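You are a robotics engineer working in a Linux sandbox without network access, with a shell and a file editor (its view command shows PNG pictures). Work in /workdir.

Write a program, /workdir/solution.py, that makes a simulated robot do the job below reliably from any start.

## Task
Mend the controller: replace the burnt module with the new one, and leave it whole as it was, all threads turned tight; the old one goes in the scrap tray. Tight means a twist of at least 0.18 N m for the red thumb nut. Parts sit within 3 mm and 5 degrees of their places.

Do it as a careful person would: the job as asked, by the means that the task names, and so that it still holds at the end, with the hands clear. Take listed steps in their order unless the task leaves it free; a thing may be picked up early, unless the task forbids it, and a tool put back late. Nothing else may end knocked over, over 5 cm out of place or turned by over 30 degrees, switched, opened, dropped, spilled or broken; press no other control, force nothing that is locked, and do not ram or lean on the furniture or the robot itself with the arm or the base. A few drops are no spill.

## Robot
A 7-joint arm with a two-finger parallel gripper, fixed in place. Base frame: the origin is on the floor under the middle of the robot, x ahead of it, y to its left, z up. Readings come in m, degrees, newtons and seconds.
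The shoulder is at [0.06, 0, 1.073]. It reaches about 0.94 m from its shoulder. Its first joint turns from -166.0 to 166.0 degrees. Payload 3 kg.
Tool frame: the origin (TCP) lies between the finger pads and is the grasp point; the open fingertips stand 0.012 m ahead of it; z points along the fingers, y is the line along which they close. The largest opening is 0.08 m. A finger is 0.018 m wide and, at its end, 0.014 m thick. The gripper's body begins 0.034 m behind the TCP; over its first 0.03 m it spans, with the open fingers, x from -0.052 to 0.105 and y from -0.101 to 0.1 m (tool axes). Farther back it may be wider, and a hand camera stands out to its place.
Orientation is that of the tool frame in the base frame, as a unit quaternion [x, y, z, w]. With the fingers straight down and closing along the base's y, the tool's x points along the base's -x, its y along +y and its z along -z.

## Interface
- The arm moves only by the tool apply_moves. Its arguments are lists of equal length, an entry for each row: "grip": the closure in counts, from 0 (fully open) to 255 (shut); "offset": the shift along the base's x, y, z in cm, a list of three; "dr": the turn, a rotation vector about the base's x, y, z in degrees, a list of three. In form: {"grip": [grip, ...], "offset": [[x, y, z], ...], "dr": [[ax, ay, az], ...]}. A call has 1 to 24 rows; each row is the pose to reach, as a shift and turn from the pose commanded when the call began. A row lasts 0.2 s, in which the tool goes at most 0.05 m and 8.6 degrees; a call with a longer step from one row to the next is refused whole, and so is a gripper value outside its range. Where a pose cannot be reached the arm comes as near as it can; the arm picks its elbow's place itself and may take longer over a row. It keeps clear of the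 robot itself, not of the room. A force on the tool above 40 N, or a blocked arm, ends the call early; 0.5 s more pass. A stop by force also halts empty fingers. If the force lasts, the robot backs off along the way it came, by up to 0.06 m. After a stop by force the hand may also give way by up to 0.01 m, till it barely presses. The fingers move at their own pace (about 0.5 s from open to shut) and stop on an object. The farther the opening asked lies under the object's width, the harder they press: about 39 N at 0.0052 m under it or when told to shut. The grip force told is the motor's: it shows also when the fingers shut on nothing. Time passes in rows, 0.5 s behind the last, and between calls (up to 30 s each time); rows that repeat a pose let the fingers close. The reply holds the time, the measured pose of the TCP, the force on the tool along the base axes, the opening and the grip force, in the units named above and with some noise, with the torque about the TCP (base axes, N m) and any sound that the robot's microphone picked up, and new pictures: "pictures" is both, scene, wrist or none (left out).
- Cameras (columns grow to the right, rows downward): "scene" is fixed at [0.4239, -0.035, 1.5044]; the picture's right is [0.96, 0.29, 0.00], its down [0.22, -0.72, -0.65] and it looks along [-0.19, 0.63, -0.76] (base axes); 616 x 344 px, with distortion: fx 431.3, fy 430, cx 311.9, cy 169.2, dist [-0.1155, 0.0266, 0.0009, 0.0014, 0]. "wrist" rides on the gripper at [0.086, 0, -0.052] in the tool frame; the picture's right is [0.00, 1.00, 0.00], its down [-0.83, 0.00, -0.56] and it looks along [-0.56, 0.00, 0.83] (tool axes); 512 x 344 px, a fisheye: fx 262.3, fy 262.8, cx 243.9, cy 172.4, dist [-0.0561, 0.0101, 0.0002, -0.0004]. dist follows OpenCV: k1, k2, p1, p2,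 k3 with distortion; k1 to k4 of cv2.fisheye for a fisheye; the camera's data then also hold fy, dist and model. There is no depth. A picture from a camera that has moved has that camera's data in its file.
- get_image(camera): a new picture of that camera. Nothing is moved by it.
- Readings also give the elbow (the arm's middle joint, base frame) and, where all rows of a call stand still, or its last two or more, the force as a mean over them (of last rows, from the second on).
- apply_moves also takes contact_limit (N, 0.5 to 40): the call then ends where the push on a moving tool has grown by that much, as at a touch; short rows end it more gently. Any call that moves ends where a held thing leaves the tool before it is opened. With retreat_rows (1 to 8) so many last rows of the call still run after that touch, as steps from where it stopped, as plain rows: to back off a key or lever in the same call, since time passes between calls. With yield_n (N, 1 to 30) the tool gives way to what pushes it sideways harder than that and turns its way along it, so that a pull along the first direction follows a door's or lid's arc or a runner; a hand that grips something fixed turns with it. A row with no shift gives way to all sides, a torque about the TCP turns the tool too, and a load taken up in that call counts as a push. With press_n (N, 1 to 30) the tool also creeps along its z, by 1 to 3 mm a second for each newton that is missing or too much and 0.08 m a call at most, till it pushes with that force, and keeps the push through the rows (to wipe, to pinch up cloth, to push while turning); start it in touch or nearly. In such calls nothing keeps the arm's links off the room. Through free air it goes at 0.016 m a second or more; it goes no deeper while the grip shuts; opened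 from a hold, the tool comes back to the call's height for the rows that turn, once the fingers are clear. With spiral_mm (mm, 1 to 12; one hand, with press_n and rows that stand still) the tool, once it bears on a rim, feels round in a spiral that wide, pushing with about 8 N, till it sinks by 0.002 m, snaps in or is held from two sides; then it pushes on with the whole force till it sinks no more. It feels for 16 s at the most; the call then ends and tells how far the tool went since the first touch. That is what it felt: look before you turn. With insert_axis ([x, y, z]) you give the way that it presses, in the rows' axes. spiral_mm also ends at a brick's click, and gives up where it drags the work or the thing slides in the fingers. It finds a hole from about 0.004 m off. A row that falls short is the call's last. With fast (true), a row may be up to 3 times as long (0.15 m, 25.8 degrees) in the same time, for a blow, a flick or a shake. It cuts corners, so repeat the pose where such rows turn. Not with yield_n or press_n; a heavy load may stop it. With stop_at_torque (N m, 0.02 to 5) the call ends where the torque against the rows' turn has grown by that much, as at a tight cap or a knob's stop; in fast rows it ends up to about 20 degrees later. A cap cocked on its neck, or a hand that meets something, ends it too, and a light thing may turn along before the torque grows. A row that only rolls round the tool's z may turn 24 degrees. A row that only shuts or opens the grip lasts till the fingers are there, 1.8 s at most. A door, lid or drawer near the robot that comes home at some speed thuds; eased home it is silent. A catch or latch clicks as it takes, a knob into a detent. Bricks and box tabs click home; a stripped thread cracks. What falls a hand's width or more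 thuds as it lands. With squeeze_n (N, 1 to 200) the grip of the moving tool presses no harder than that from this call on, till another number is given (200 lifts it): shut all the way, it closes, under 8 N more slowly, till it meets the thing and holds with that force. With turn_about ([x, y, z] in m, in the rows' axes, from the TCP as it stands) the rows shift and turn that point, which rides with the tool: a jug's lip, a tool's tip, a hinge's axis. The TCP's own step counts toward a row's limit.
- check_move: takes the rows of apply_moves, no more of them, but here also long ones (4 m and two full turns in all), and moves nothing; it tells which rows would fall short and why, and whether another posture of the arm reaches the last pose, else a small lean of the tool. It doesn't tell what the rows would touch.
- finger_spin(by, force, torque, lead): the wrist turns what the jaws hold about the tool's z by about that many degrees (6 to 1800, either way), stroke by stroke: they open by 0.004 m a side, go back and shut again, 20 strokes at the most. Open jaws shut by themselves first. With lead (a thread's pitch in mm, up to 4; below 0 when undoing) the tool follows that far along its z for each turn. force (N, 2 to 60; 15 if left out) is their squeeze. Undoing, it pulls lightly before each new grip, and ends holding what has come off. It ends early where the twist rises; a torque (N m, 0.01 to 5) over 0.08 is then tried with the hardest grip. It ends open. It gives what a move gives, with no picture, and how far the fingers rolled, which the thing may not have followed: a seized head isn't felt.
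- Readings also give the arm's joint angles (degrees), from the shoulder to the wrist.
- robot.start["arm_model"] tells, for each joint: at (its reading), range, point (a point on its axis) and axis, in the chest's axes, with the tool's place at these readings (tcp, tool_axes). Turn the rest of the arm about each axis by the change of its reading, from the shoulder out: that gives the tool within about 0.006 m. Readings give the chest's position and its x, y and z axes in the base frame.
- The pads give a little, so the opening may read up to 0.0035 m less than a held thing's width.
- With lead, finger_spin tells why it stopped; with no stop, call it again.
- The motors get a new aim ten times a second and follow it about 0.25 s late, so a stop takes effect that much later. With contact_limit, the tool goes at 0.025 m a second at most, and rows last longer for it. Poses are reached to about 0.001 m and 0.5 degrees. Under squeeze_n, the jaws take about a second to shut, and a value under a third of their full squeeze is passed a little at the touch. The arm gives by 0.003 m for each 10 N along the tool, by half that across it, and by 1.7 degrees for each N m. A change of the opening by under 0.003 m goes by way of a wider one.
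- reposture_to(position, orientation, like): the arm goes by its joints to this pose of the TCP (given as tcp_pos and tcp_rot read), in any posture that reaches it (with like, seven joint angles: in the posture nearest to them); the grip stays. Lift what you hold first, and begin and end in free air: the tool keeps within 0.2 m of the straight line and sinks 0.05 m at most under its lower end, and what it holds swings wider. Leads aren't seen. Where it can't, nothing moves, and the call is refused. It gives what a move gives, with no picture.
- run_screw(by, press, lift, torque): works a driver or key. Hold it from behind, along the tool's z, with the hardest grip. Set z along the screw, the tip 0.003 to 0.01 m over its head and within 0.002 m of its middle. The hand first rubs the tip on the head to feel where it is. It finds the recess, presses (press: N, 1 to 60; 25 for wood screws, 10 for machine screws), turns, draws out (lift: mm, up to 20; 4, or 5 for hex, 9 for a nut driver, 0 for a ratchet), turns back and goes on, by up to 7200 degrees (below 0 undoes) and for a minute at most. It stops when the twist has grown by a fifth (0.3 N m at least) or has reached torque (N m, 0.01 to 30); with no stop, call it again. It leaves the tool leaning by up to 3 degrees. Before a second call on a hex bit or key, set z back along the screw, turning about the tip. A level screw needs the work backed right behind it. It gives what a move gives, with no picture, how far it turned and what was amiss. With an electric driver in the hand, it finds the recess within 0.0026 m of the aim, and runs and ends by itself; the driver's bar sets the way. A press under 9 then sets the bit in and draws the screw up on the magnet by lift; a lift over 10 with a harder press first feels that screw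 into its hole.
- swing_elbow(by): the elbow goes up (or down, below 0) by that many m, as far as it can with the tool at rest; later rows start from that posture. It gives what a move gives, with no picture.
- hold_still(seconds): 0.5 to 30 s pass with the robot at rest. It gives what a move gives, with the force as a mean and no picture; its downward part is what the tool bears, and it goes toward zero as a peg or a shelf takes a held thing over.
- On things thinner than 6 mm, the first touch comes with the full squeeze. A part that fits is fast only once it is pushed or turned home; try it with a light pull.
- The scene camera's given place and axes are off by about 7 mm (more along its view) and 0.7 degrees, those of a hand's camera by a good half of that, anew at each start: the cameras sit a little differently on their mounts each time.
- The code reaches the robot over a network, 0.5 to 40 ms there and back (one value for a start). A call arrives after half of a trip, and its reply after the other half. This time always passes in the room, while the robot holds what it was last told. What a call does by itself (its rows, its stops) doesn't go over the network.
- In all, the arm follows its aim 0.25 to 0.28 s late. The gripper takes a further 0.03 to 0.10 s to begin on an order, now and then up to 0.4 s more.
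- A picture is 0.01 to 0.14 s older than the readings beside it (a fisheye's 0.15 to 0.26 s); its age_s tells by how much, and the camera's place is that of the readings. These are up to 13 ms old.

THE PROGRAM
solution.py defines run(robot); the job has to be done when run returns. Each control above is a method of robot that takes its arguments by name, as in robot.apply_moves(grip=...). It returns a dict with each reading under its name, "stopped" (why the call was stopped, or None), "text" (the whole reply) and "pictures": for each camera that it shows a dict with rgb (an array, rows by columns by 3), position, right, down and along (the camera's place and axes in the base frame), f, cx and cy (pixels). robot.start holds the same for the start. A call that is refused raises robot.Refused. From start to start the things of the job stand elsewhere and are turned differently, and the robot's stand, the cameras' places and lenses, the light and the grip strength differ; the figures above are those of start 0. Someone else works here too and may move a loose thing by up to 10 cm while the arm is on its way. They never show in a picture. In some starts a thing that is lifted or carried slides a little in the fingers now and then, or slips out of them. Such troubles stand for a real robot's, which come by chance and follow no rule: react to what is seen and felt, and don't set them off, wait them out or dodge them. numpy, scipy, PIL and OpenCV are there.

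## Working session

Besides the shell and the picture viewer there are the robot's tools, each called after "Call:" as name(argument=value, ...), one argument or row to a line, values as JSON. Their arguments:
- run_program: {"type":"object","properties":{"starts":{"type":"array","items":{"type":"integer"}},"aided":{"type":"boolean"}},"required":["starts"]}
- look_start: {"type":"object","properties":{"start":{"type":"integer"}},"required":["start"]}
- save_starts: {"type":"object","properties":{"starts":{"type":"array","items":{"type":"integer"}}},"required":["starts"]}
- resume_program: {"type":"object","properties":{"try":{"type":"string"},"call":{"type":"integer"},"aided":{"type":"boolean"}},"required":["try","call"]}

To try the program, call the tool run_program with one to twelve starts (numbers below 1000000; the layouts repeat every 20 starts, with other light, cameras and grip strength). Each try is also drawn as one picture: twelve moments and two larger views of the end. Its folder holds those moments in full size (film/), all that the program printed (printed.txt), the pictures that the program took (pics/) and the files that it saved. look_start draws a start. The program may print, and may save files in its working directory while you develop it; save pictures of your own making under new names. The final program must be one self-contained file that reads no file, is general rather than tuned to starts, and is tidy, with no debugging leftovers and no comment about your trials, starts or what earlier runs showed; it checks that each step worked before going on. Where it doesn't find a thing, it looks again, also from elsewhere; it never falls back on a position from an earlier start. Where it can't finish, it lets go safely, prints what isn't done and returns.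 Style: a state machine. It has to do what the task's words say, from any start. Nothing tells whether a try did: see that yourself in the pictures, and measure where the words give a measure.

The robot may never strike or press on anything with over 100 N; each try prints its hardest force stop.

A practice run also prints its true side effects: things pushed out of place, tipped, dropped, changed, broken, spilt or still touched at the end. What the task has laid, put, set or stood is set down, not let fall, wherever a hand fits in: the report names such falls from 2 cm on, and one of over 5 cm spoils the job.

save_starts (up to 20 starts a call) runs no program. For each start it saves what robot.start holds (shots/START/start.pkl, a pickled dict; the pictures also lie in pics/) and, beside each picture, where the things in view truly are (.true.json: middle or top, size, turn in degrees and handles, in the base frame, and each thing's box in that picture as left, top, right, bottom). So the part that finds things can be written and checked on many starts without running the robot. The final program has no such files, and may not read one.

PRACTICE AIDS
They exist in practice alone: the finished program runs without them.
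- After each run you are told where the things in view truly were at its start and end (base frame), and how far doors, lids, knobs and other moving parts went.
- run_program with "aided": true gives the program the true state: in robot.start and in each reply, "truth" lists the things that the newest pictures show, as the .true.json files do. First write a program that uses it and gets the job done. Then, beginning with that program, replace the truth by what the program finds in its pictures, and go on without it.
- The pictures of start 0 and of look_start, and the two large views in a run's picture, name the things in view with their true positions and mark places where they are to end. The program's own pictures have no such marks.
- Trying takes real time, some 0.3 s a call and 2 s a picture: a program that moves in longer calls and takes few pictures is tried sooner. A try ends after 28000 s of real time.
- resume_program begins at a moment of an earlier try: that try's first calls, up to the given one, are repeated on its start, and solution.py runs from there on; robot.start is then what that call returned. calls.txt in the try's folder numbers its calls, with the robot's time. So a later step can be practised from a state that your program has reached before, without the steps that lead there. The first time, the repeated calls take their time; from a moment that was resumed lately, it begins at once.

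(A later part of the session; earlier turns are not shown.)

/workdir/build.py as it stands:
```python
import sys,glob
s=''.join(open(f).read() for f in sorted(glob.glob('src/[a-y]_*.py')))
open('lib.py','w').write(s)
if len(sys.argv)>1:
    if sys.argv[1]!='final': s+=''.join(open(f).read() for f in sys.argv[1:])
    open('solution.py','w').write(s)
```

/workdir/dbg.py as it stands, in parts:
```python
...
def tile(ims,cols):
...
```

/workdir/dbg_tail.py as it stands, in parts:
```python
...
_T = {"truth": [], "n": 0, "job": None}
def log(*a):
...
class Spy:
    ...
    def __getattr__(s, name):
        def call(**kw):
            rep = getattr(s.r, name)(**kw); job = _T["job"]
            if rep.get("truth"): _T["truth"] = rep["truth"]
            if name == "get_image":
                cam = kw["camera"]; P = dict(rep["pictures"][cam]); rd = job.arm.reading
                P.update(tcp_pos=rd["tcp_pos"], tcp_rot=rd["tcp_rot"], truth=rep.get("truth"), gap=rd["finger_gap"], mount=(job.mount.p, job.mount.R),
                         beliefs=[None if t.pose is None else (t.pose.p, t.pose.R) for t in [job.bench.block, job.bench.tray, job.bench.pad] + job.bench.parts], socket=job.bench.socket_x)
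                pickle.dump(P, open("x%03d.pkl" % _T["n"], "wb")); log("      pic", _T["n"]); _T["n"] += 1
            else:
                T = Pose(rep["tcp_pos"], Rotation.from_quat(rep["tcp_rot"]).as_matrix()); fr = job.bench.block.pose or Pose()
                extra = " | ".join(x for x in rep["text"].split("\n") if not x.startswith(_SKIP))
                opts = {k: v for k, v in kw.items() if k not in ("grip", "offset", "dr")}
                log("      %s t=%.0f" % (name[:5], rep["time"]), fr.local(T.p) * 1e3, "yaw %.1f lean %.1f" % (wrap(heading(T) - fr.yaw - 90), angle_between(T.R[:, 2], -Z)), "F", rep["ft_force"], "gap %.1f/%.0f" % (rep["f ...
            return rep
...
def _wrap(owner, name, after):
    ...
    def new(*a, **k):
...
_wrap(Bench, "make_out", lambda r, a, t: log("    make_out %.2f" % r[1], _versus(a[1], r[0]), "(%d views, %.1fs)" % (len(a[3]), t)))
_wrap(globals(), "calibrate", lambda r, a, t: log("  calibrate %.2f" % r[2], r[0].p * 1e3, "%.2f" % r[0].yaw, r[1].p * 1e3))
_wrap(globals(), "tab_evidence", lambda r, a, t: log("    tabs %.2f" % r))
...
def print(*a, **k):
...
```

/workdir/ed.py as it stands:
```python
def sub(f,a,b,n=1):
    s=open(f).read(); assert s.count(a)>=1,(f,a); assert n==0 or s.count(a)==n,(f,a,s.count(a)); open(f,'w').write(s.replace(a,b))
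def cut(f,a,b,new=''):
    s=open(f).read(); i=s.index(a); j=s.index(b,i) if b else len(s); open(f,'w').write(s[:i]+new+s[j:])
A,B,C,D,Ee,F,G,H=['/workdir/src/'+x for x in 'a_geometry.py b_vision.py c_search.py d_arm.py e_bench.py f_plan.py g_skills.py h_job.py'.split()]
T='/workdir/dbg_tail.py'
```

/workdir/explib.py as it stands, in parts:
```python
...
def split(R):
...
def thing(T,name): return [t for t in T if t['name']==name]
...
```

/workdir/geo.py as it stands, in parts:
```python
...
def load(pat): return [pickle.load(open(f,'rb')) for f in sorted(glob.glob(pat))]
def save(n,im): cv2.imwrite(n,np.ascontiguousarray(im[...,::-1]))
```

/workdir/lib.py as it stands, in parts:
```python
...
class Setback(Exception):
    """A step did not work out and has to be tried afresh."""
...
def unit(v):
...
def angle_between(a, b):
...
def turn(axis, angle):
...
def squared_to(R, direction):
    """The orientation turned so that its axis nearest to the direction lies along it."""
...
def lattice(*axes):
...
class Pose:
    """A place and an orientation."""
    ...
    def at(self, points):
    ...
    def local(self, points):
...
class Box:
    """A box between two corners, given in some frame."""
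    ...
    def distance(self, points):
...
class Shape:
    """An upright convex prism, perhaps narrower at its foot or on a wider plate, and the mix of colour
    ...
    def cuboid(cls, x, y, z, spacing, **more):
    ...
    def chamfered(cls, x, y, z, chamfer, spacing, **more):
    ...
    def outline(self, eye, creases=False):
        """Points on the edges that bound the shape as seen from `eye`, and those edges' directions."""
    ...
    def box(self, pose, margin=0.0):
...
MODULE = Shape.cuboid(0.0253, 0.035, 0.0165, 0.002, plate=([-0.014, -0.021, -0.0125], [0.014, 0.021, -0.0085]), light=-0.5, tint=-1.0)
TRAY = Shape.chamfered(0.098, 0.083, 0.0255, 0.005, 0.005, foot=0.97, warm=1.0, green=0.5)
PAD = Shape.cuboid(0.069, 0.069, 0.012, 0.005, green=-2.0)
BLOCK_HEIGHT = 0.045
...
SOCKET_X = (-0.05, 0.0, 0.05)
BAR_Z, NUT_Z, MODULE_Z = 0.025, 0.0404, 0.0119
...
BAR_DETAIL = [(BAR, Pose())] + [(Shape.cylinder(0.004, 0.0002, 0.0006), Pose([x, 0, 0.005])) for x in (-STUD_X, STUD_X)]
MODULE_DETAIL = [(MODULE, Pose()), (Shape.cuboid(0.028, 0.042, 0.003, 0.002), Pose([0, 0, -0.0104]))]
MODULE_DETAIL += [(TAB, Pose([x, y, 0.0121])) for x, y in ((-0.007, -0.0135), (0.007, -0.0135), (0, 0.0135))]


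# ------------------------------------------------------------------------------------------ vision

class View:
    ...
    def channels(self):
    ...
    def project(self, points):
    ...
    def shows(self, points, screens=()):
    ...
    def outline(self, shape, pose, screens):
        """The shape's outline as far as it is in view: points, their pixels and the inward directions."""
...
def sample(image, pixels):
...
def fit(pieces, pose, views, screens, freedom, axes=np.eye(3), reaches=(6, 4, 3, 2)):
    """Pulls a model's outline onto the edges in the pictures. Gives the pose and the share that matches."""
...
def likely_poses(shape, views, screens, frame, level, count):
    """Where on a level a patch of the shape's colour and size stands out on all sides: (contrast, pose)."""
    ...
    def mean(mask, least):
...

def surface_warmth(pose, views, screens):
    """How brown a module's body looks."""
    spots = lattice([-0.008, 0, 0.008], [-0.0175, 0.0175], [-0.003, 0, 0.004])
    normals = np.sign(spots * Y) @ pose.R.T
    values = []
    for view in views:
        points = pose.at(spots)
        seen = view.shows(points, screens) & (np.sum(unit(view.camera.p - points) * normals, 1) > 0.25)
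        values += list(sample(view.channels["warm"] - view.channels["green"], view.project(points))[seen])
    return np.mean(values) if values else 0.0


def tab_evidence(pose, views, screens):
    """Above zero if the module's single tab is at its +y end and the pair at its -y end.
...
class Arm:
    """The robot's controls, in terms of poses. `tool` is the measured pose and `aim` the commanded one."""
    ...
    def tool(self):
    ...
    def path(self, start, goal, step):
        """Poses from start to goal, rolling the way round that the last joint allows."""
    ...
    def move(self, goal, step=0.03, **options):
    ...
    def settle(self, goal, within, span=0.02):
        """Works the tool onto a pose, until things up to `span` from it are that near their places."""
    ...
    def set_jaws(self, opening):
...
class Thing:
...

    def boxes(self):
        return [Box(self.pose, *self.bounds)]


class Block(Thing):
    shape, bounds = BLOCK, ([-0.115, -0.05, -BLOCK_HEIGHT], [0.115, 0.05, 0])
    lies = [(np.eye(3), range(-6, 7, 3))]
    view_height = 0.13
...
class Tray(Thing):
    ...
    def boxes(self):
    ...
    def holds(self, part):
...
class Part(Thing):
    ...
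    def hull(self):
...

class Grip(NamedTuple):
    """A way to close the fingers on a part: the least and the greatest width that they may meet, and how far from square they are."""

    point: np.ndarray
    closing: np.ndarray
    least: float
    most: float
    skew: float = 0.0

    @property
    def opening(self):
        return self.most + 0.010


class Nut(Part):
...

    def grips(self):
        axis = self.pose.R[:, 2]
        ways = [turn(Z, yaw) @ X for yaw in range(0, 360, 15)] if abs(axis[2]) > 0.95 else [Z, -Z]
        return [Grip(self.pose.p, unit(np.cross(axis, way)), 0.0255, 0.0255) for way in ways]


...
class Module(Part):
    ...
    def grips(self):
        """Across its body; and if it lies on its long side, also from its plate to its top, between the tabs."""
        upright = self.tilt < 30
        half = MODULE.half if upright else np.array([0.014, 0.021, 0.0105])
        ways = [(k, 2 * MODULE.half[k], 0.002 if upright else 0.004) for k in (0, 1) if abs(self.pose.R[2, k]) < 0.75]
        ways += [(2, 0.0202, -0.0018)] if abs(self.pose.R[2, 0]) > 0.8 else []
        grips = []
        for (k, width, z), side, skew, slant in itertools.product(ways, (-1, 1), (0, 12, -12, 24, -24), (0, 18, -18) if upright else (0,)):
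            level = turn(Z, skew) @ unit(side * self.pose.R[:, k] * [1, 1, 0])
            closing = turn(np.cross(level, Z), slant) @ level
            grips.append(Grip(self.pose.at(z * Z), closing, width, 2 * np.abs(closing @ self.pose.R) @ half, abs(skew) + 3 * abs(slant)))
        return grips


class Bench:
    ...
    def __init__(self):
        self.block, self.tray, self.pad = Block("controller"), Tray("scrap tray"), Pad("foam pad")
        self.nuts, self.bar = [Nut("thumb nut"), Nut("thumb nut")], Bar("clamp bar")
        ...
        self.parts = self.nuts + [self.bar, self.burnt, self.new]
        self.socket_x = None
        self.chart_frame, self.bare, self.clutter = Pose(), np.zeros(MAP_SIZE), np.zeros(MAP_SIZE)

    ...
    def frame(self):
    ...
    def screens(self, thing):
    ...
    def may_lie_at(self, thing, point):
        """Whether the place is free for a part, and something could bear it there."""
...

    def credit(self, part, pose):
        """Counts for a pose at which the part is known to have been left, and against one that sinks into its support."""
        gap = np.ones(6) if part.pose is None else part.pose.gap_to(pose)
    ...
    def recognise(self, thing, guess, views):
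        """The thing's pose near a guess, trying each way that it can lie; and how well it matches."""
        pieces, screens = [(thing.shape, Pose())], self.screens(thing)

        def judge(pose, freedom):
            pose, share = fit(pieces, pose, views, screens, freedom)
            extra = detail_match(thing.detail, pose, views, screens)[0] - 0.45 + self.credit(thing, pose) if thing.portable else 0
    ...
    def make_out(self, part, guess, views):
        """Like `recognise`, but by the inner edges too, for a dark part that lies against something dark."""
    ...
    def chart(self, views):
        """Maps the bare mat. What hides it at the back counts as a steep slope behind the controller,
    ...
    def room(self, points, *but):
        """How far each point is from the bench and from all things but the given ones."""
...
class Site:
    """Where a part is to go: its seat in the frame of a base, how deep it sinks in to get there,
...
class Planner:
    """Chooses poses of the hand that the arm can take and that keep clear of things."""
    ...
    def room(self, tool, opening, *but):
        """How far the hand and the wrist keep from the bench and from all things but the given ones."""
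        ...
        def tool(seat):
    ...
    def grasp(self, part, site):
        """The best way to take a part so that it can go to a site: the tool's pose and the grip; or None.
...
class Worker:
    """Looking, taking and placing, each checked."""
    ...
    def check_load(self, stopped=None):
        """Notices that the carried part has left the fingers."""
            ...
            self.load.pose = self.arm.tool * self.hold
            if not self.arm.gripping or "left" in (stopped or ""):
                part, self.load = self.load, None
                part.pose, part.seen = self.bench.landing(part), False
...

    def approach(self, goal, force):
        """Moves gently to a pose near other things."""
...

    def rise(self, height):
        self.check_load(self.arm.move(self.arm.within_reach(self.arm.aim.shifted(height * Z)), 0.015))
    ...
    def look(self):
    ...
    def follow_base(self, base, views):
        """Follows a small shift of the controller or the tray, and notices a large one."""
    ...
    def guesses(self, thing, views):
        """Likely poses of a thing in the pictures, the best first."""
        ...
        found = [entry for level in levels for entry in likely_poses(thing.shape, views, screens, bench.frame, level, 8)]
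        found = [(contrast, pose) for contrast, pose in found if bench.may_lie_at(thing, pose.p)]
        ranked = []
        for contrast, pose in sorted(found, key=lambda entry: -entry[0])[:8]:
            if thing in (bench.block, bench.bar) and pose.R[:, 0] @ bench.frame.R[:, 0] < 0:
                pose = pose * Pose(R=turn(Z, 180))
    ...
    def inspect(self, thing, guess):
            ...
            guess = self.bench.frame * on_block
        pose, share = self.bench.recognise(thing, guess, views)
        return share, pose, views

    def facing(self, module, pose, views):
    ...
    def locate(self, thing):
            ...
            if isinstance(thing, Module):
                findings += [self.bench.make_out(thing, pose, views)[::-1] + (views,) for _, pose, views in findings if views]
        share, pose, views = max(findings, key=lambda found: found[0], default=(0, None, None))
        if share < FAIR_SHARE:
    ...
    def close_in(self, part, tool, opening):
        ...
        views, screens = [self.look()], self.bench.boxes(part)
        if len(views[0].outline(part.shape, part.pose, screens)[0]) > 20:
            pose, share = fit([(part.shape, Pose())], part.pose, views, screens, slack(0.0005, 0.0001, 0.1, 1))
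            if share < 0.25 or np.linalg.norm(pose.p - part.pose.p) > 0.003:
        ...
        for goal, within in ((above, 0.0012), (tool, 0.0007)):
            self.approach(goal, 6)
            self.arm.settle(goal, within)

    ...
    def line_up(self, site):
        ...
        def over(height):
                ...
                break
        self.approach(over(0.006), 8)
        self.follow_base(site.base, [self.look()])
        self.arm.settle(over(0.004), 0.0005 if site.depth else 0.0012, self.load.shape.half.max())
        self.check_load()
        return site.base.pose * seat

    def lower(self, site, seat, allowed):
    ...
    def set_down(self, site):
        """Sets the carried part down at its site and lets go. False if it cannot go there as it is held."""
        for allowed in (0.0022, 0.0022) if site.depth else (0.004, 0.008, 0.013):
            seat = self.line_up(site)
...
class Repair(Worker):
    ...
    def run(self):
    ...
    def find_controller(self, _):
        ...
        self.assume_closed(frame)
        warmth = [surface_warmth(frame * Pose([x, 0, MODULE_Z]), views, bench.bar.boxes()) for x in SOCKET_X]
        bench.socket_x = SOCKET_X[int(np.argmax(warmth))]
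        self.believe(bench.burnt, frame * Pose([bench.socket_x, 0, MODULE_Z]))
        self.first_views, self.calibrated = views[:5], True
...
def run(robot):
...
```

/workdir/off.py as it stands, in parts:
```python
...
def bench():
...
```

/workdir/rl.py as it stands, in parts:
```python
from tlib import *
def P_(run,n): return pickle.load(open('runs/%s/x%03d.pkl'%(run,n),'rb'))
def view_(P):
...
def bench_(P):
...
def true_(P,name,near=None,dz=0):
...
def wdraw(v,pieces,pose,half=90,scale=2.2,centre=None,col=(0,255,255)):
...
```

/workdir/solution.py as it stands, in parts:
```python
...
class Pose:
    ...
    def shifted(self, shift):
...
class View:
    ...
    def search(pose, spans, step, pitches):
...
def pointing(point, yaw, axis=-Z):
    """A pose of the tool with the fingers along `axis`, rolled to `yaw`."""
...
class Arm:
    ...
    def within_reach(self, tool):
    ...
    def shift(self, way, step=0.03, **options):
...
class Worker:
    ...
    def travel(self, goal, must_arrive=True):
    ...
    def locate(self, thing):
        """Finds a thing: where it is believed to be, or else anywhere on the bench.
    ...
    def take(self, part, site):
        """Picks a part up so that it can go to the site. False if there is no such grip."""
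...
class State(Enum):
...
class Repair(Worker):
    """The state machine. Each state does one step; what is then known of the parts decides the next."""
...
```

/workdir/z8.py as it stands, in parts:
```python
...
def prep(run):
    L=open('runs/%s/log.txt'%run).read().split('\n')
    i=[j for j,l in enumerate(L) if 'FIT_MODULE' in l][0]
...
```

View /workdir/v/a.png

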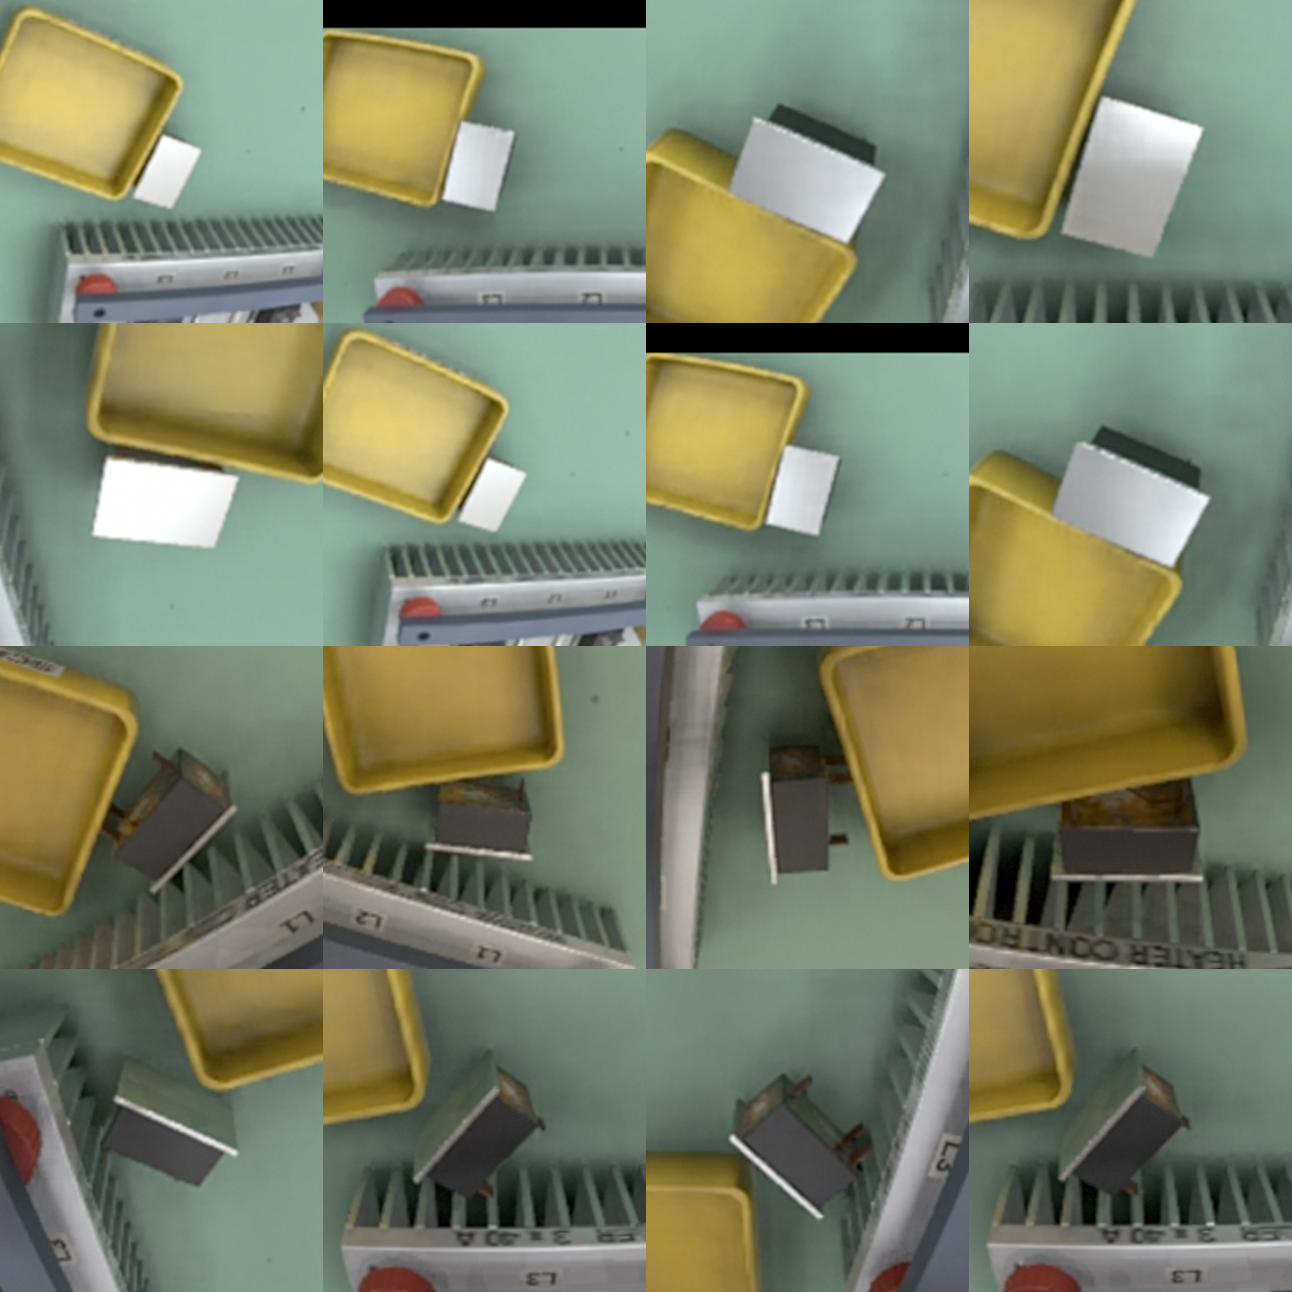

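```bash
cd /workdir && cat > z13.py <<'EOF'
from rl import *
import glob,re,os
from multiprocessing import Pool
def cases(run):
    out=[]; n=None
    for l in open('runs/%s/log.txt'%run):
        if l.startswith('      pic'): n=int(l[10:])
        m=re.match(r'  inspect (True|False) (burnt|new) module at \[([^\]]*)\] yaw (\S+) tilt (\S+) ERR \[([^\]]*)\].*true tilt (\S+)',l)
        if m and m.group(1)=='True':
            err=np.linalg.norm(np.array(m.group(6).split(),float))
            if err<4: out.append((n,m.group(2),float(m.group(5)),np.array(m.group(3).split(),float)/1e3))
    return out
def warm(pose,views,screens):
    spots = lattice([-0.008, 0, 0.008], [-0.0175, 0.0175], [-0.003, 0, 0.004]); normals=np.sign(spots*Y)
    top=lattice([-0.008,0,0.008],[-0.007,0,0.007],[0.0083]); res=[]
    for sp,no in((spots,normals),(top,top*0+Z)):
        values=[]
        for view in views:
            points=pose.at(sp); seen=view.shows(points,screens+[Box(pose,*MODULE.plate)])&(np.sum(unit(view.camera.p-points)*(no@pose.R.T),1)>0.25)
            values+=list(sample(view.channels['warm']-view.channels['green'],view.project(points))[seen])
        res.append(np.mean(values) if values else np.nan)
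    return res
def one(run):
    rows=[]
    try:
        P=P_(run,12); b=bench_(P); vs=[view_(P_(run,k)) for k in range(2,9)]
        for v in vs: v.camera=v.nominal*Pose(*P['mount'])
        ref=[surface_warmth(b.frame*Pose([x,0,MODULE_Z]),vs,b.bar.boxes()) for x in SOCKET_X]
        for n,kind,tilt,loc in cases(run):
            for k in (1,2,3):
                if not os.path.exists('runs/%s/x%03d.pkl'%(run,n+k)): break
                b=bench_(P_(run,n+k)); t=getattr(b,kind)
                if t.pose is not None and np.linalg.norm(b.frame.local(t.pose.p)-loc)<0.001:
                    vs=[view_(P_(run,j)) for j in (n-2,n-1,n)]
                    rows.append((run,n,kind,tilt,bool(b.tray.pose is not None and b.tray.holds(t)),max(ref),np.median(ref),*warm(t.pose,vs,b.boxes(t)))); break
    except Exception as e: print(run,repr(e))
    return rows
runs=[os.path.basename(d) for d in sorted(glob.glob('runs/02[0134]_*'))]
with Pool(6) as p: R=sum(p.map(one,runs),[])
pickle.dump(R,open('z13.pkl','wb'))
for kind in('burnt','new'):
  for name,f in(('upright',lambda r:r[3]<20 and not r[4]),('side',lambda r:r[3]>=20 and not r[4]),('up tray',lambda r:r[3]<20 and r[4]),('side tray',lambda r:r[3]>=20 and r[4])):
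    A=np.array([r[5:] for r in R if r[2]==kind and f(r)])
    if len(A): print(kind,name,len(A),'ref burnt',np.percentile(A[:,0],[0,100]),'ref plain',np.percentile(A[:,1],[0,100]),'ends',np.nanpercentile(A[:,2]-A[:,1],[0,5,50,95,100]),np.isnan(A[:,2]).sum(),'top',np.nanpercentile(A[:,3]-A[:,1],[0,5,50,95,100]),np.isnan(A[:,3]).sum())
EOF
nproc; time python z13.py
```

```text
2
burnt upright 35 ref burnt [0.16 0.32] ref plain [-0.06  0.13] ends [0.05 0.06 0.1  0.23 0.24] 0 top [0.12 0.12 0.16 0.27 0.28] 0
burnt side 31 ref burnt [0.22 0.32] ref plain [-0.03  0.09] ends [0.02 0.02 0.09 0.3  0.32] 0 top [-0.11 -0.1   0.04  0.29  0.32] 3
burnt up tray 61 ref burnt [0.16 0.32] ref plain [-0.06  0.13] ends [0.23 0.25 0.29 0.32 0.33] 0 top [0.13 0.13 0.14 0.18 0.25] 0
burnt side tray 35 ref burnt [0.22 0.32] ref plain [-0.03  0.09] ends [0.14 0.15 0.27 0.31 0.31] 0 top [0.22 0.22 0.3  0.38 0.4 ] 8
new upright 125 ref burnt [0.16 0.32] ref plain [-0.06  0.13] ends [-0.27 -0.25 -0.21  0.11  0.27] 0 top [-0.04 -0.02 -0.01  0.    0.01] 0
new side 30 ref burnt [0.21 0.28] ref plain [0.   0.03] ends [-0.27 -0.27 -0.01  0.02  0.02] 0 top [-0.25 -0.24 -0.02  0.01  0.02] 16
real	0m3.204s
user	0m4.900s
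sys	0m0.701s
```

```bash
cd /workdir && cat > /tmp/e.py <<'EOF'
import sys; sys.path.insert(0,'/workdir')
from ed import *
# --- plate-up modules
sub(A,"TRAY = Shape.chamfered(","PLATE = Shape.cuboid(0.028, 0.042, 0.003, 0.002, light=0.5, tint=-1.0)\nTRAY = Shape.chamfered(")
sub(A,"(Shape.cuboid(0.028, 0.042, 0.003, 0.002), Pose([0, 0, -0.0104]))]","(PLATE, Pose([0, 0, -0.0104]))]")
sub(A,"for x, y in ((-0.007, -0.0135), (0.007, -0.0135), (0, 0.0135))]\n","""for x, y in ((-0.007, -0.0135), (0.007, -0.0135), (0, 0.0135))]
MODULE_ENDS = lattice([-0.008, 0, 0.008], [-0.0175, 0.0175], [-0.003, 0, 0.004])
MODULE_TOP = lattice([-0.008, 0, 0.008], [-0.007, 0, 0.007], [0.0083])
""")
cut(C,"def surface_warmth(","    values = []\n    for view in views:\n        points = pose.at(spots)",'''def surface_warmth(spots, pose, views, screens):
    """How brown some spots on a module's body look."""
    normals = np.trunc(spots / (MODULE.half - 1e-4)) @ pose.R.T
''')
sub(C,"return np.mean(values) if values else 0.0\n\n\ndef tab_evidence","return np.mean(values) if values else np.nan\n\n\ndef tab_evidence")
sub(H,"surface_warmth(frame * Pose([x, 0, MODULE_Z]), views, bench.bar.boxes())","surface_warmth(MODULE_ENDS, frame * Pose([x, 0, MODULE_Z]), views, bench.bar.boxes())")
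sub(H,"        bench.socket_x = SOCKET_X[int(np.argmax(warmth))]\n","        bench.socket_x, bench.plain_warmth = SOCKET_X[np.nanargmax(warmth)], np.nanmedian(warmth)\n")
sub(Ee,"        self.socket_x = None\n","        self.socket_x = self.plain_warmth = None\n")
sub(Ee,'''    def boxes(self):
        return [Box(self.pose, *self.bounds)]
''','''    def boxes(self):
        return [Box(self.pose, *self.bounds)]

    def pieces(self, pose):
        """What stands out of the thing from above, in that pose."""
        return [(self.shape, Pose())]
''')
sub(Ee,'''    def grips(self):
        """Across its body;''','''    def pieces(self, pose):
        return MODULE_DETAIL[1:2] if pose.R[2, 2] < -0.8 else MODULE_DETAIL[:1]

    def grips(self):
        """Across its body;''')
sub(Ee,'''        pieces, screens = [(thing.shape, Pose())], self.screens(thing)

        def judge(pose, freedom):
            pose, share = fit(pieces, pose, views, screens, freedom)''','''        screens = self.screens(thing)

        def judge(pose, freedom):
            pose, share = fit(thing.pieces(pose), pose, views, screens, freedom)''')
sub(Ee,'''    def credit(self, part, pose):''','''    def mistaken(self, thing, pose, views):
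        """Whether the colour of an upright module's top shows it to be the other module."""
        if thing not in (self.burnt, self.new) or pose.R[2, 2] < 0.9:
            return False
        brownness = surface_warmth(MODULE_TOP, pose, views, self.screens(thing)) - self.plain_warmth
        return brownness < 0.04 if thing is self.burnt else brownness > 0.11

    def credit(self, part, pose):''')
sub(G,'''        pose, share = self.bench.recognise(thing, guess, views)
        return share, pose, views
''','''        pose, share = self.bench.recognise(thing, guess, views)
        return (0.0, pose, []) if self.bench.mistaken(thing, pose, views) else (share, pose, views)
''')
sub(G,'''        found = [(contrast, pose) for contrast, pose in found if bench.may_lie_at(thing, pose.p)]
''','''        if isinstance(thing, Module) and thing.pose is not None:
            plates = [entry for level in (0.028 - BLOCK_HEIGHT, 0.028) for entry in likely_poses(PLATE, views, screens, bench.frame, level, 3)]
            found += [(contrast, pose * Pose([0, 0, -0.012], turn(X, 180))) for contrast, pose in plates]
        found = [(contrast, pose) for contrast, pose in found if bench.may_lie_at(thing, pose.p)]
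''')
sub(G,"key=lambda entry: -entry[0])[:8]:\n            if thing in","key=lambda entry: -entry[0])[:10]:\n            if thing in")
sub(G,'''        if len(views[0].outline(part.shape, part.pose, screens)[0]) > 20:
            pose, share = fit([(part.shape, Pose())], part.pose,''','''        if len(views[0].outline(part.shape, part.pose, screens)[0]) > 20:
            pose, share = fit(part.pieces(part.pose), part.pose,''')
sub(G,'''                findings += [self.bench.make_out(thing, pose, views)[::-1] + (views,) for _, pose, views in findings if views]
''','''                for _, guess, views in sorted((found for found in findings if found[2]), key=lambda found: -found[0])[:3]:
                    pose, share = self.bench.make_out(thing, guess, views)
                    findings.append((share, pose, views))
''')
# --- slips are told by the fingers
sub(G,'''            if not self.arm.gripping or "left" in (stopped or ""):
''','''            if "left" in (stopped or ""):
                self.arm.set_jaws(0.0)
            if not self.arm.gripping:
''')
# --- an early touch at a shallow site
sub(G,'''        self.approach(over(0.006), 8)
        self.follow_base(site.base, [self.look()])
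        self.arm.settle(over(0.004), 0.0005 if site.depth else 0.0012, self.load.shape.half.max())
        self.check_load()
        return site.base.pose * seat
''','''        if self.reaches(over(0.006), 8):
            self.follow_base(site.base, [self.look()])
            self.arm.settle(over(0.004), 0.0005 if site.depth else 0.0012, self.load.shape.half.max())
            self.check_load()
        elif site.depth:
            self.back_off()
        return site.base.pose * seat
''')
cut(G,"    def approach(self, goal, force):","    def rise(self, height):",'''    def reaches(self, goal, force):
        """Moves gently to a pose near other things. Tells whether it got there, and shuns the pose if not."""
        for _ in range(2):
            stopped = self.arm.move(goal, 0.004, contact_limit=force)
            self.check_load(stopped)
            if not stopped or np.linalg.norm(self.arm.tool.p - goal.p) < 0.003:
                return True
        self.planner.shunned.append(goal)
        return False

    def back_off(self):
        self.rise(0.02)
        raise Setback("something is in the hand's way")

''')
sub(G,"            self.approach(goal, 6)\n","            if not self.reaches(goal, 6):\n                self.back_off()\n")
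sub(G,"else (0.004, 0.008, 0.013):","else (0.004, 0.008, 0.015):")
sub(Ee,"(0, 12, -12, 24, -24), (0, 18, -18) if upright else (0,)):","SKEWS, (0, 18, -18) if upright else (0,)):")
sub(Ee,"class Grip(NamedTuple):","SKEWS = (0, 12, -12, 24, -24, 38, -38)\n\n\nclass Grip(NamedTuple):")
sub(T,"socket=job.bench.socket_x)","socket=job.bench.socket_x, plain=job.bench.plain_warmth)")
sub(T,'''_wrap(globals(), "calibrate"''','''_wrap(Bench, "mistaken", lambda r, a, t: r and log("  MISTAKEN", a[1].name))
_wrap(globals(), "calibrate"''')
EOF
python /tmp/e.py && python build.py && cat > mc.py <<'EOF'
from rl import *
import lib,glob,os,sys
from multiprocessing import Pool
start=pickle.load(open(glob.glob('shots/*/start.pkl')[0],'rb'))
def setup(run):
    L=open('runs/%s/log.txt'%run).read().split('\n'); n=0
    for l in L:
        if l.startswith('      pic'): n=int(l[10:])
        if l.startswith('DROP'): break
    b=bench_(P_(run,n-1))
    for t in b.parts: t.seen=True
    b.chart([view_(P_(run,k)) for k in range(2,12)])
    k=int(run.split('start')[1])%20
    f='shots/%d/start.pkl'%k
    arm=Arm(NS(start=pickle.load(open(f,'rb')) if os.path.exists(f) else start))
    return b,Planner(arm,b)
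def sample_pose(b,rng):
    a=b.frame.at([b.socket_x,0,0]); t=b.tray.pose.p
    while True:
        p=a+rng.uniform(0.3,0.9)*(t-a)+rng.normal(size=3)*0.02
        kind=rng.choice(['up','side','down'],p=[0.4,0.5,0.1])
        R=turn(Z,rng.uniform(0,360))@{'up':np.eye(3),'side':turn(Y,93),'down':turn(Y,180)}[kind]
        p[2]=b.level-(b.burnt.hull@R[2]).min()
        pose=Pose(p,R); h=pose.at(b.burnt.hull)
        if min(x.distance(h).min() for x in b.boxes(b.burnt))>0 and not b.tray.shape.box(b.tray.pose).distance(p)<0: return kind,pose
def one(run):
    b,pl=setup(run); rng=np.random.default_rng(int(run[-4:])); out=[]
    for i in range(NUM):
        kind,b.burnt.pose=sample_pose(b,rng)
        site=Site(b.tray,Pose([0,0,0.004],squared_to(b.burnt.pose.R,Z)),period=15)
        t=time.time(); g=pl.grasp(b.burnt,site)
        out.append((run,kind,b.frame.local(b.burnt.pose.p)*1e3,None if g is None else (g[1].skew,pl.room(g[0],g[1].opening,b.burnt)*1e3),time.time()-t,(b.burnt.pose.p,b.burnt.pose.R)))
    return out
NUM=6
if __name__=='__main__':
    runs=[os.path.basename(d) for d in sorted(glob.glob('runs/024_*'))]
    with Pool(2) as p: R=sum(p.map(one,runs),[])
    pickle.dump(R,open('mc.pkl','wb'))
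    for kind in('up','side','down'):
        A=[r for r in R if r[1]==kind]
        print(kind,len(A),'none',sum(r[3] is None for r in A),'skew38',sum(r[3] is not None and r[3][0] in(38,92) for r in A),'tight',sum(r[3] is not None and r[3][1]<0.7 for r in A),'time',np.percentile([r[4] for r in A],[50,100]))
    for r in R:
        if r[3] is None: print(r[:3])
EOF
ls shots | tr '\n' ' '; time timeout 570 python mc.py
```

```text
0 1 10 11 12 13 14 15 16 17 18 19 2 3 4 5 6 7 8 9 up 33 none 0 skew38 4 tight 14 time [2.42 8.88]
side 33 none 2 skew38 4 tight 13 time [2.98 5.16]
down 6 none 1 skew38 1 tight 1 time [4.48 4.79]
('024_start9304', np.str_('down'), array([ 10.78, -84.73, -28.9 ]))
('024_start9406', np.str_('side'), array([ 53.89, -75.66, -31.49]))
('024_start9508', np.str_('side'), array([ -16.29, -113.56,  -31.49]))
real	2m21.230s
user	4m13.146s
sys	0m0.234s
```

```bash
cd /workdir && cat > o7.py <<'EOF'
from rl import *
run='024_start9100'
b=bench_(P_(run,162))
for t in b.parts: t.seen=True
b.burnt.seen=False
b.chart([view_(P_(run,k)) for k in (156,157,158)])
P=P_(run,12); vs=[view_(P_(run,k)) for k in range(2,9)]
for v in vs: v.camera=v.nominal*Pose(*P['mount'])
b0=bench_(P); w=[surface_warmth(MODULE_ENDS,b0.frame*Pose([x,0,MODULE_Z]),vs,b0.bar.boxes()) for x in SOCKET_X]; print(w); b.plain_warmth=np.median(w)
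album=[view_(P_(run,k)) for k in range(159,165)]
t=time.time(); G=Worker.guesses(NS(bench=b),b.burnt,album); print(time.time()-t)
for s,p in G: print('guess',round(s,2),b.frame.local(p.p)*1e3,round(angle_between(p.R[:,2],Z)))
p,s=b.recognise(b.burnt,G[0][1],album[:3]); tr=true_(P_(run,160),'burnt module')
print(s,b.frame.local(p.p)*1e3,b.frame.local(tr.p)*1e3,angle_between(p.R[:,2],Z))
save('v/a.png',tile([wdraw(v,MODULE_DETAIL,p,half=70,scale=2.3) for v in album[:4]],4))
vs=[view_(P_(run,k)) for k in (229,230,231)]; n=bench_(P_(run,232)).burnt.pose
print('mistaken as burnt',b.mistaken(b.burnt,n,vs),'as new',b.mistaken(b.new,n,vs))
EOF
python o7.py
```

```text
[np.float32(-0.03378819), np.float32(0.21718392), np.float32(-0.032590773)]
37.4948456287384
guess 1.04 [  56.47 -102.22  -27.5 ] 180
guess 0.27 [-435.78  -16.18  -25.48] 134
guess 0.18 [-71.35 -61.68  -8.76] 88
guess 0.18 [ -93.36 -333.36  -17.64] 77
guess 0.16 [-150.22  -54.82  -19.69] 15
guess 0.16 [-293.88   86.63   -9.81] 108
guess 0.04 [-346.59  -10.24  -30.52] 12
guess -0.05 [-255.99   94.18  -23.97] 155
guess -0.31 [-394.63   -6.04  -46.88] 153
guess -0.38 [-130.66 -133.93  -33.53] 19
0.9750790249477994 [  56.32 -102.19  -27.99] [  55.78 -103.02  -29.61] 179.99983791562101
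mistaken as burnt True as new False
```

View /workdir/v/a.png

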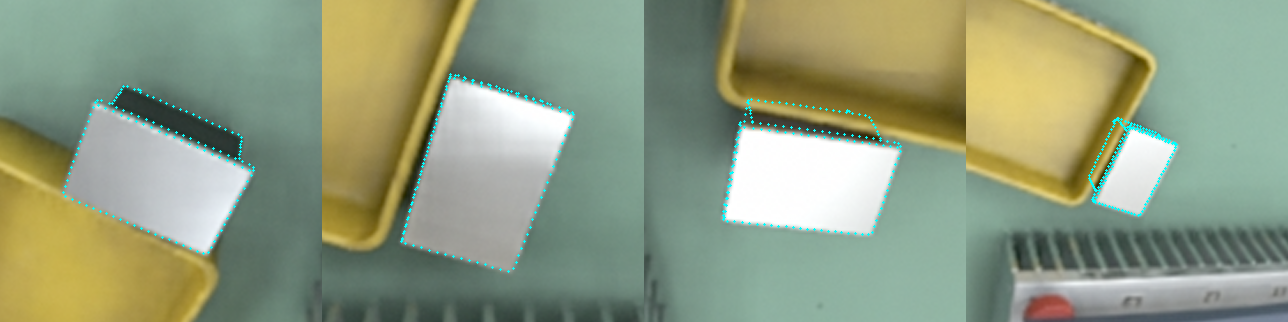

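```bash
cd /workdir && cat > /tmp/e.py <<'EOF'
import sys; sys.path.insert(0,'/workdir')
from ed import *
sub(G,'''            plates = [entry for level in (0.028 - BLOCK_HEIGHT, 0.028) for entry in likely_poses(PLATE, views, screens, bench.frame, level, 3)]
            found += [(contrast, pose * Pose([0, 0, -0.012], turn(X, 180))) for contrast, pose in plates]
''','''            for level in (0.028 - BLOCK_HEIGHT, 0.028):
                plates = likely_poses(PLATE, views, screens, bench.frame, level, 3)
                found += [(contrast, pose * Pose([0, 0, -0.012], turn(X, 180))) for contrast, pose in plates]
''')
EOF
python /tmp/e.py; cat > toss_tail.py <<'EOF'


# ===== repeated drops of a module (not part of the final program) =====
import os, re
_START = int(re.search(r"start(\d+)", os.getcwd()).group(1))
_RNG = np.random.default_rng(_START)
_NEW = _START // 1000 % 10 == 7
def _toss(job, home):
    b, arm = job.bench, job.arm
    part = b.new if _NEW else b.burnt
    job.locate(part)
    if not job.take(part, Site(b.tray, Pose([0, 0, 0.005], squared_to(part.pose.R, Z)), period=15)): return False
    a = b.frame.at([b.socket_x, 0, 0.036]); t = home if _NEW else b.tray.pose.p
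    if _NEW or _RNG.random() < 0.6:
        k = _RNG.uniform(0.15, 1.0); p = a + k * (t - a); p[2] = a[2] + 0.02
    else:
        p = t + np.r_[_RNG.uniform(-0.025, 0.025, 2), _RNG.uniform(0.035, 0.07)]
    goal = pointing(p, b.frame.yaw + 90 + _RNG.uniform(-40, 40))
    if _NEW: goal = Pose(goal.p, goal.R @ turn(Y, _RNG.uniform(-10, 45)))
    for _ in range(10):
        if job.planner.room(goal, 0.06, part) > 0.02: break
        goal = goal.shifted(0.01 * Z)
    job.travel(arm.within_reach(goal))
    log("DROP", part.name, b.frame.local(arm.tool.p) * 1e3, "tray", b.frame.local(t) * 1e3)
    arm.set_jaws(min(arm.gap + 0.02, 0.08)); arm.shift(0.025 * Z); arm.set_jaws(0.0)
    try: job.check_load()
    except Setback: pass
    job.surveyed = False
    return True
def run(robot):
    job = _T["job"] = Repair(Spy(robot))
    job.MOST_SETBACKS_IN_A_ROW = 6
    orig, rounds, home = job.next_state, [0], []
    def next_state():
        state, thing = orig()
        if not home and job.bench.new.seen: home.append(job.bench.new.pose.p)
        if state is (State.LAY_BAR if _NEW else State.FIT_MODULE):
            rounds[0] += 1
            try:
                if rounds[0] > (4 if _NEW else 5) or not _toss(job, home[0]): log("END after", rounds[0] - 1); return State.DONE, None
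            except Setback as e: log("TOSS FAILED", e)
            return next_state()
        return state, thing
    job.next_state = next_state
    try: job.run()
    except Exception:
        log(traceback.format_exc()); raise
EOF
python build.py dbg_tail.py toss_tail.py && python -c "import ast;ast.parse(open('solution.py').read())"; rm -rf src_025; cp -r src src_025
```

```text
(no output)
```

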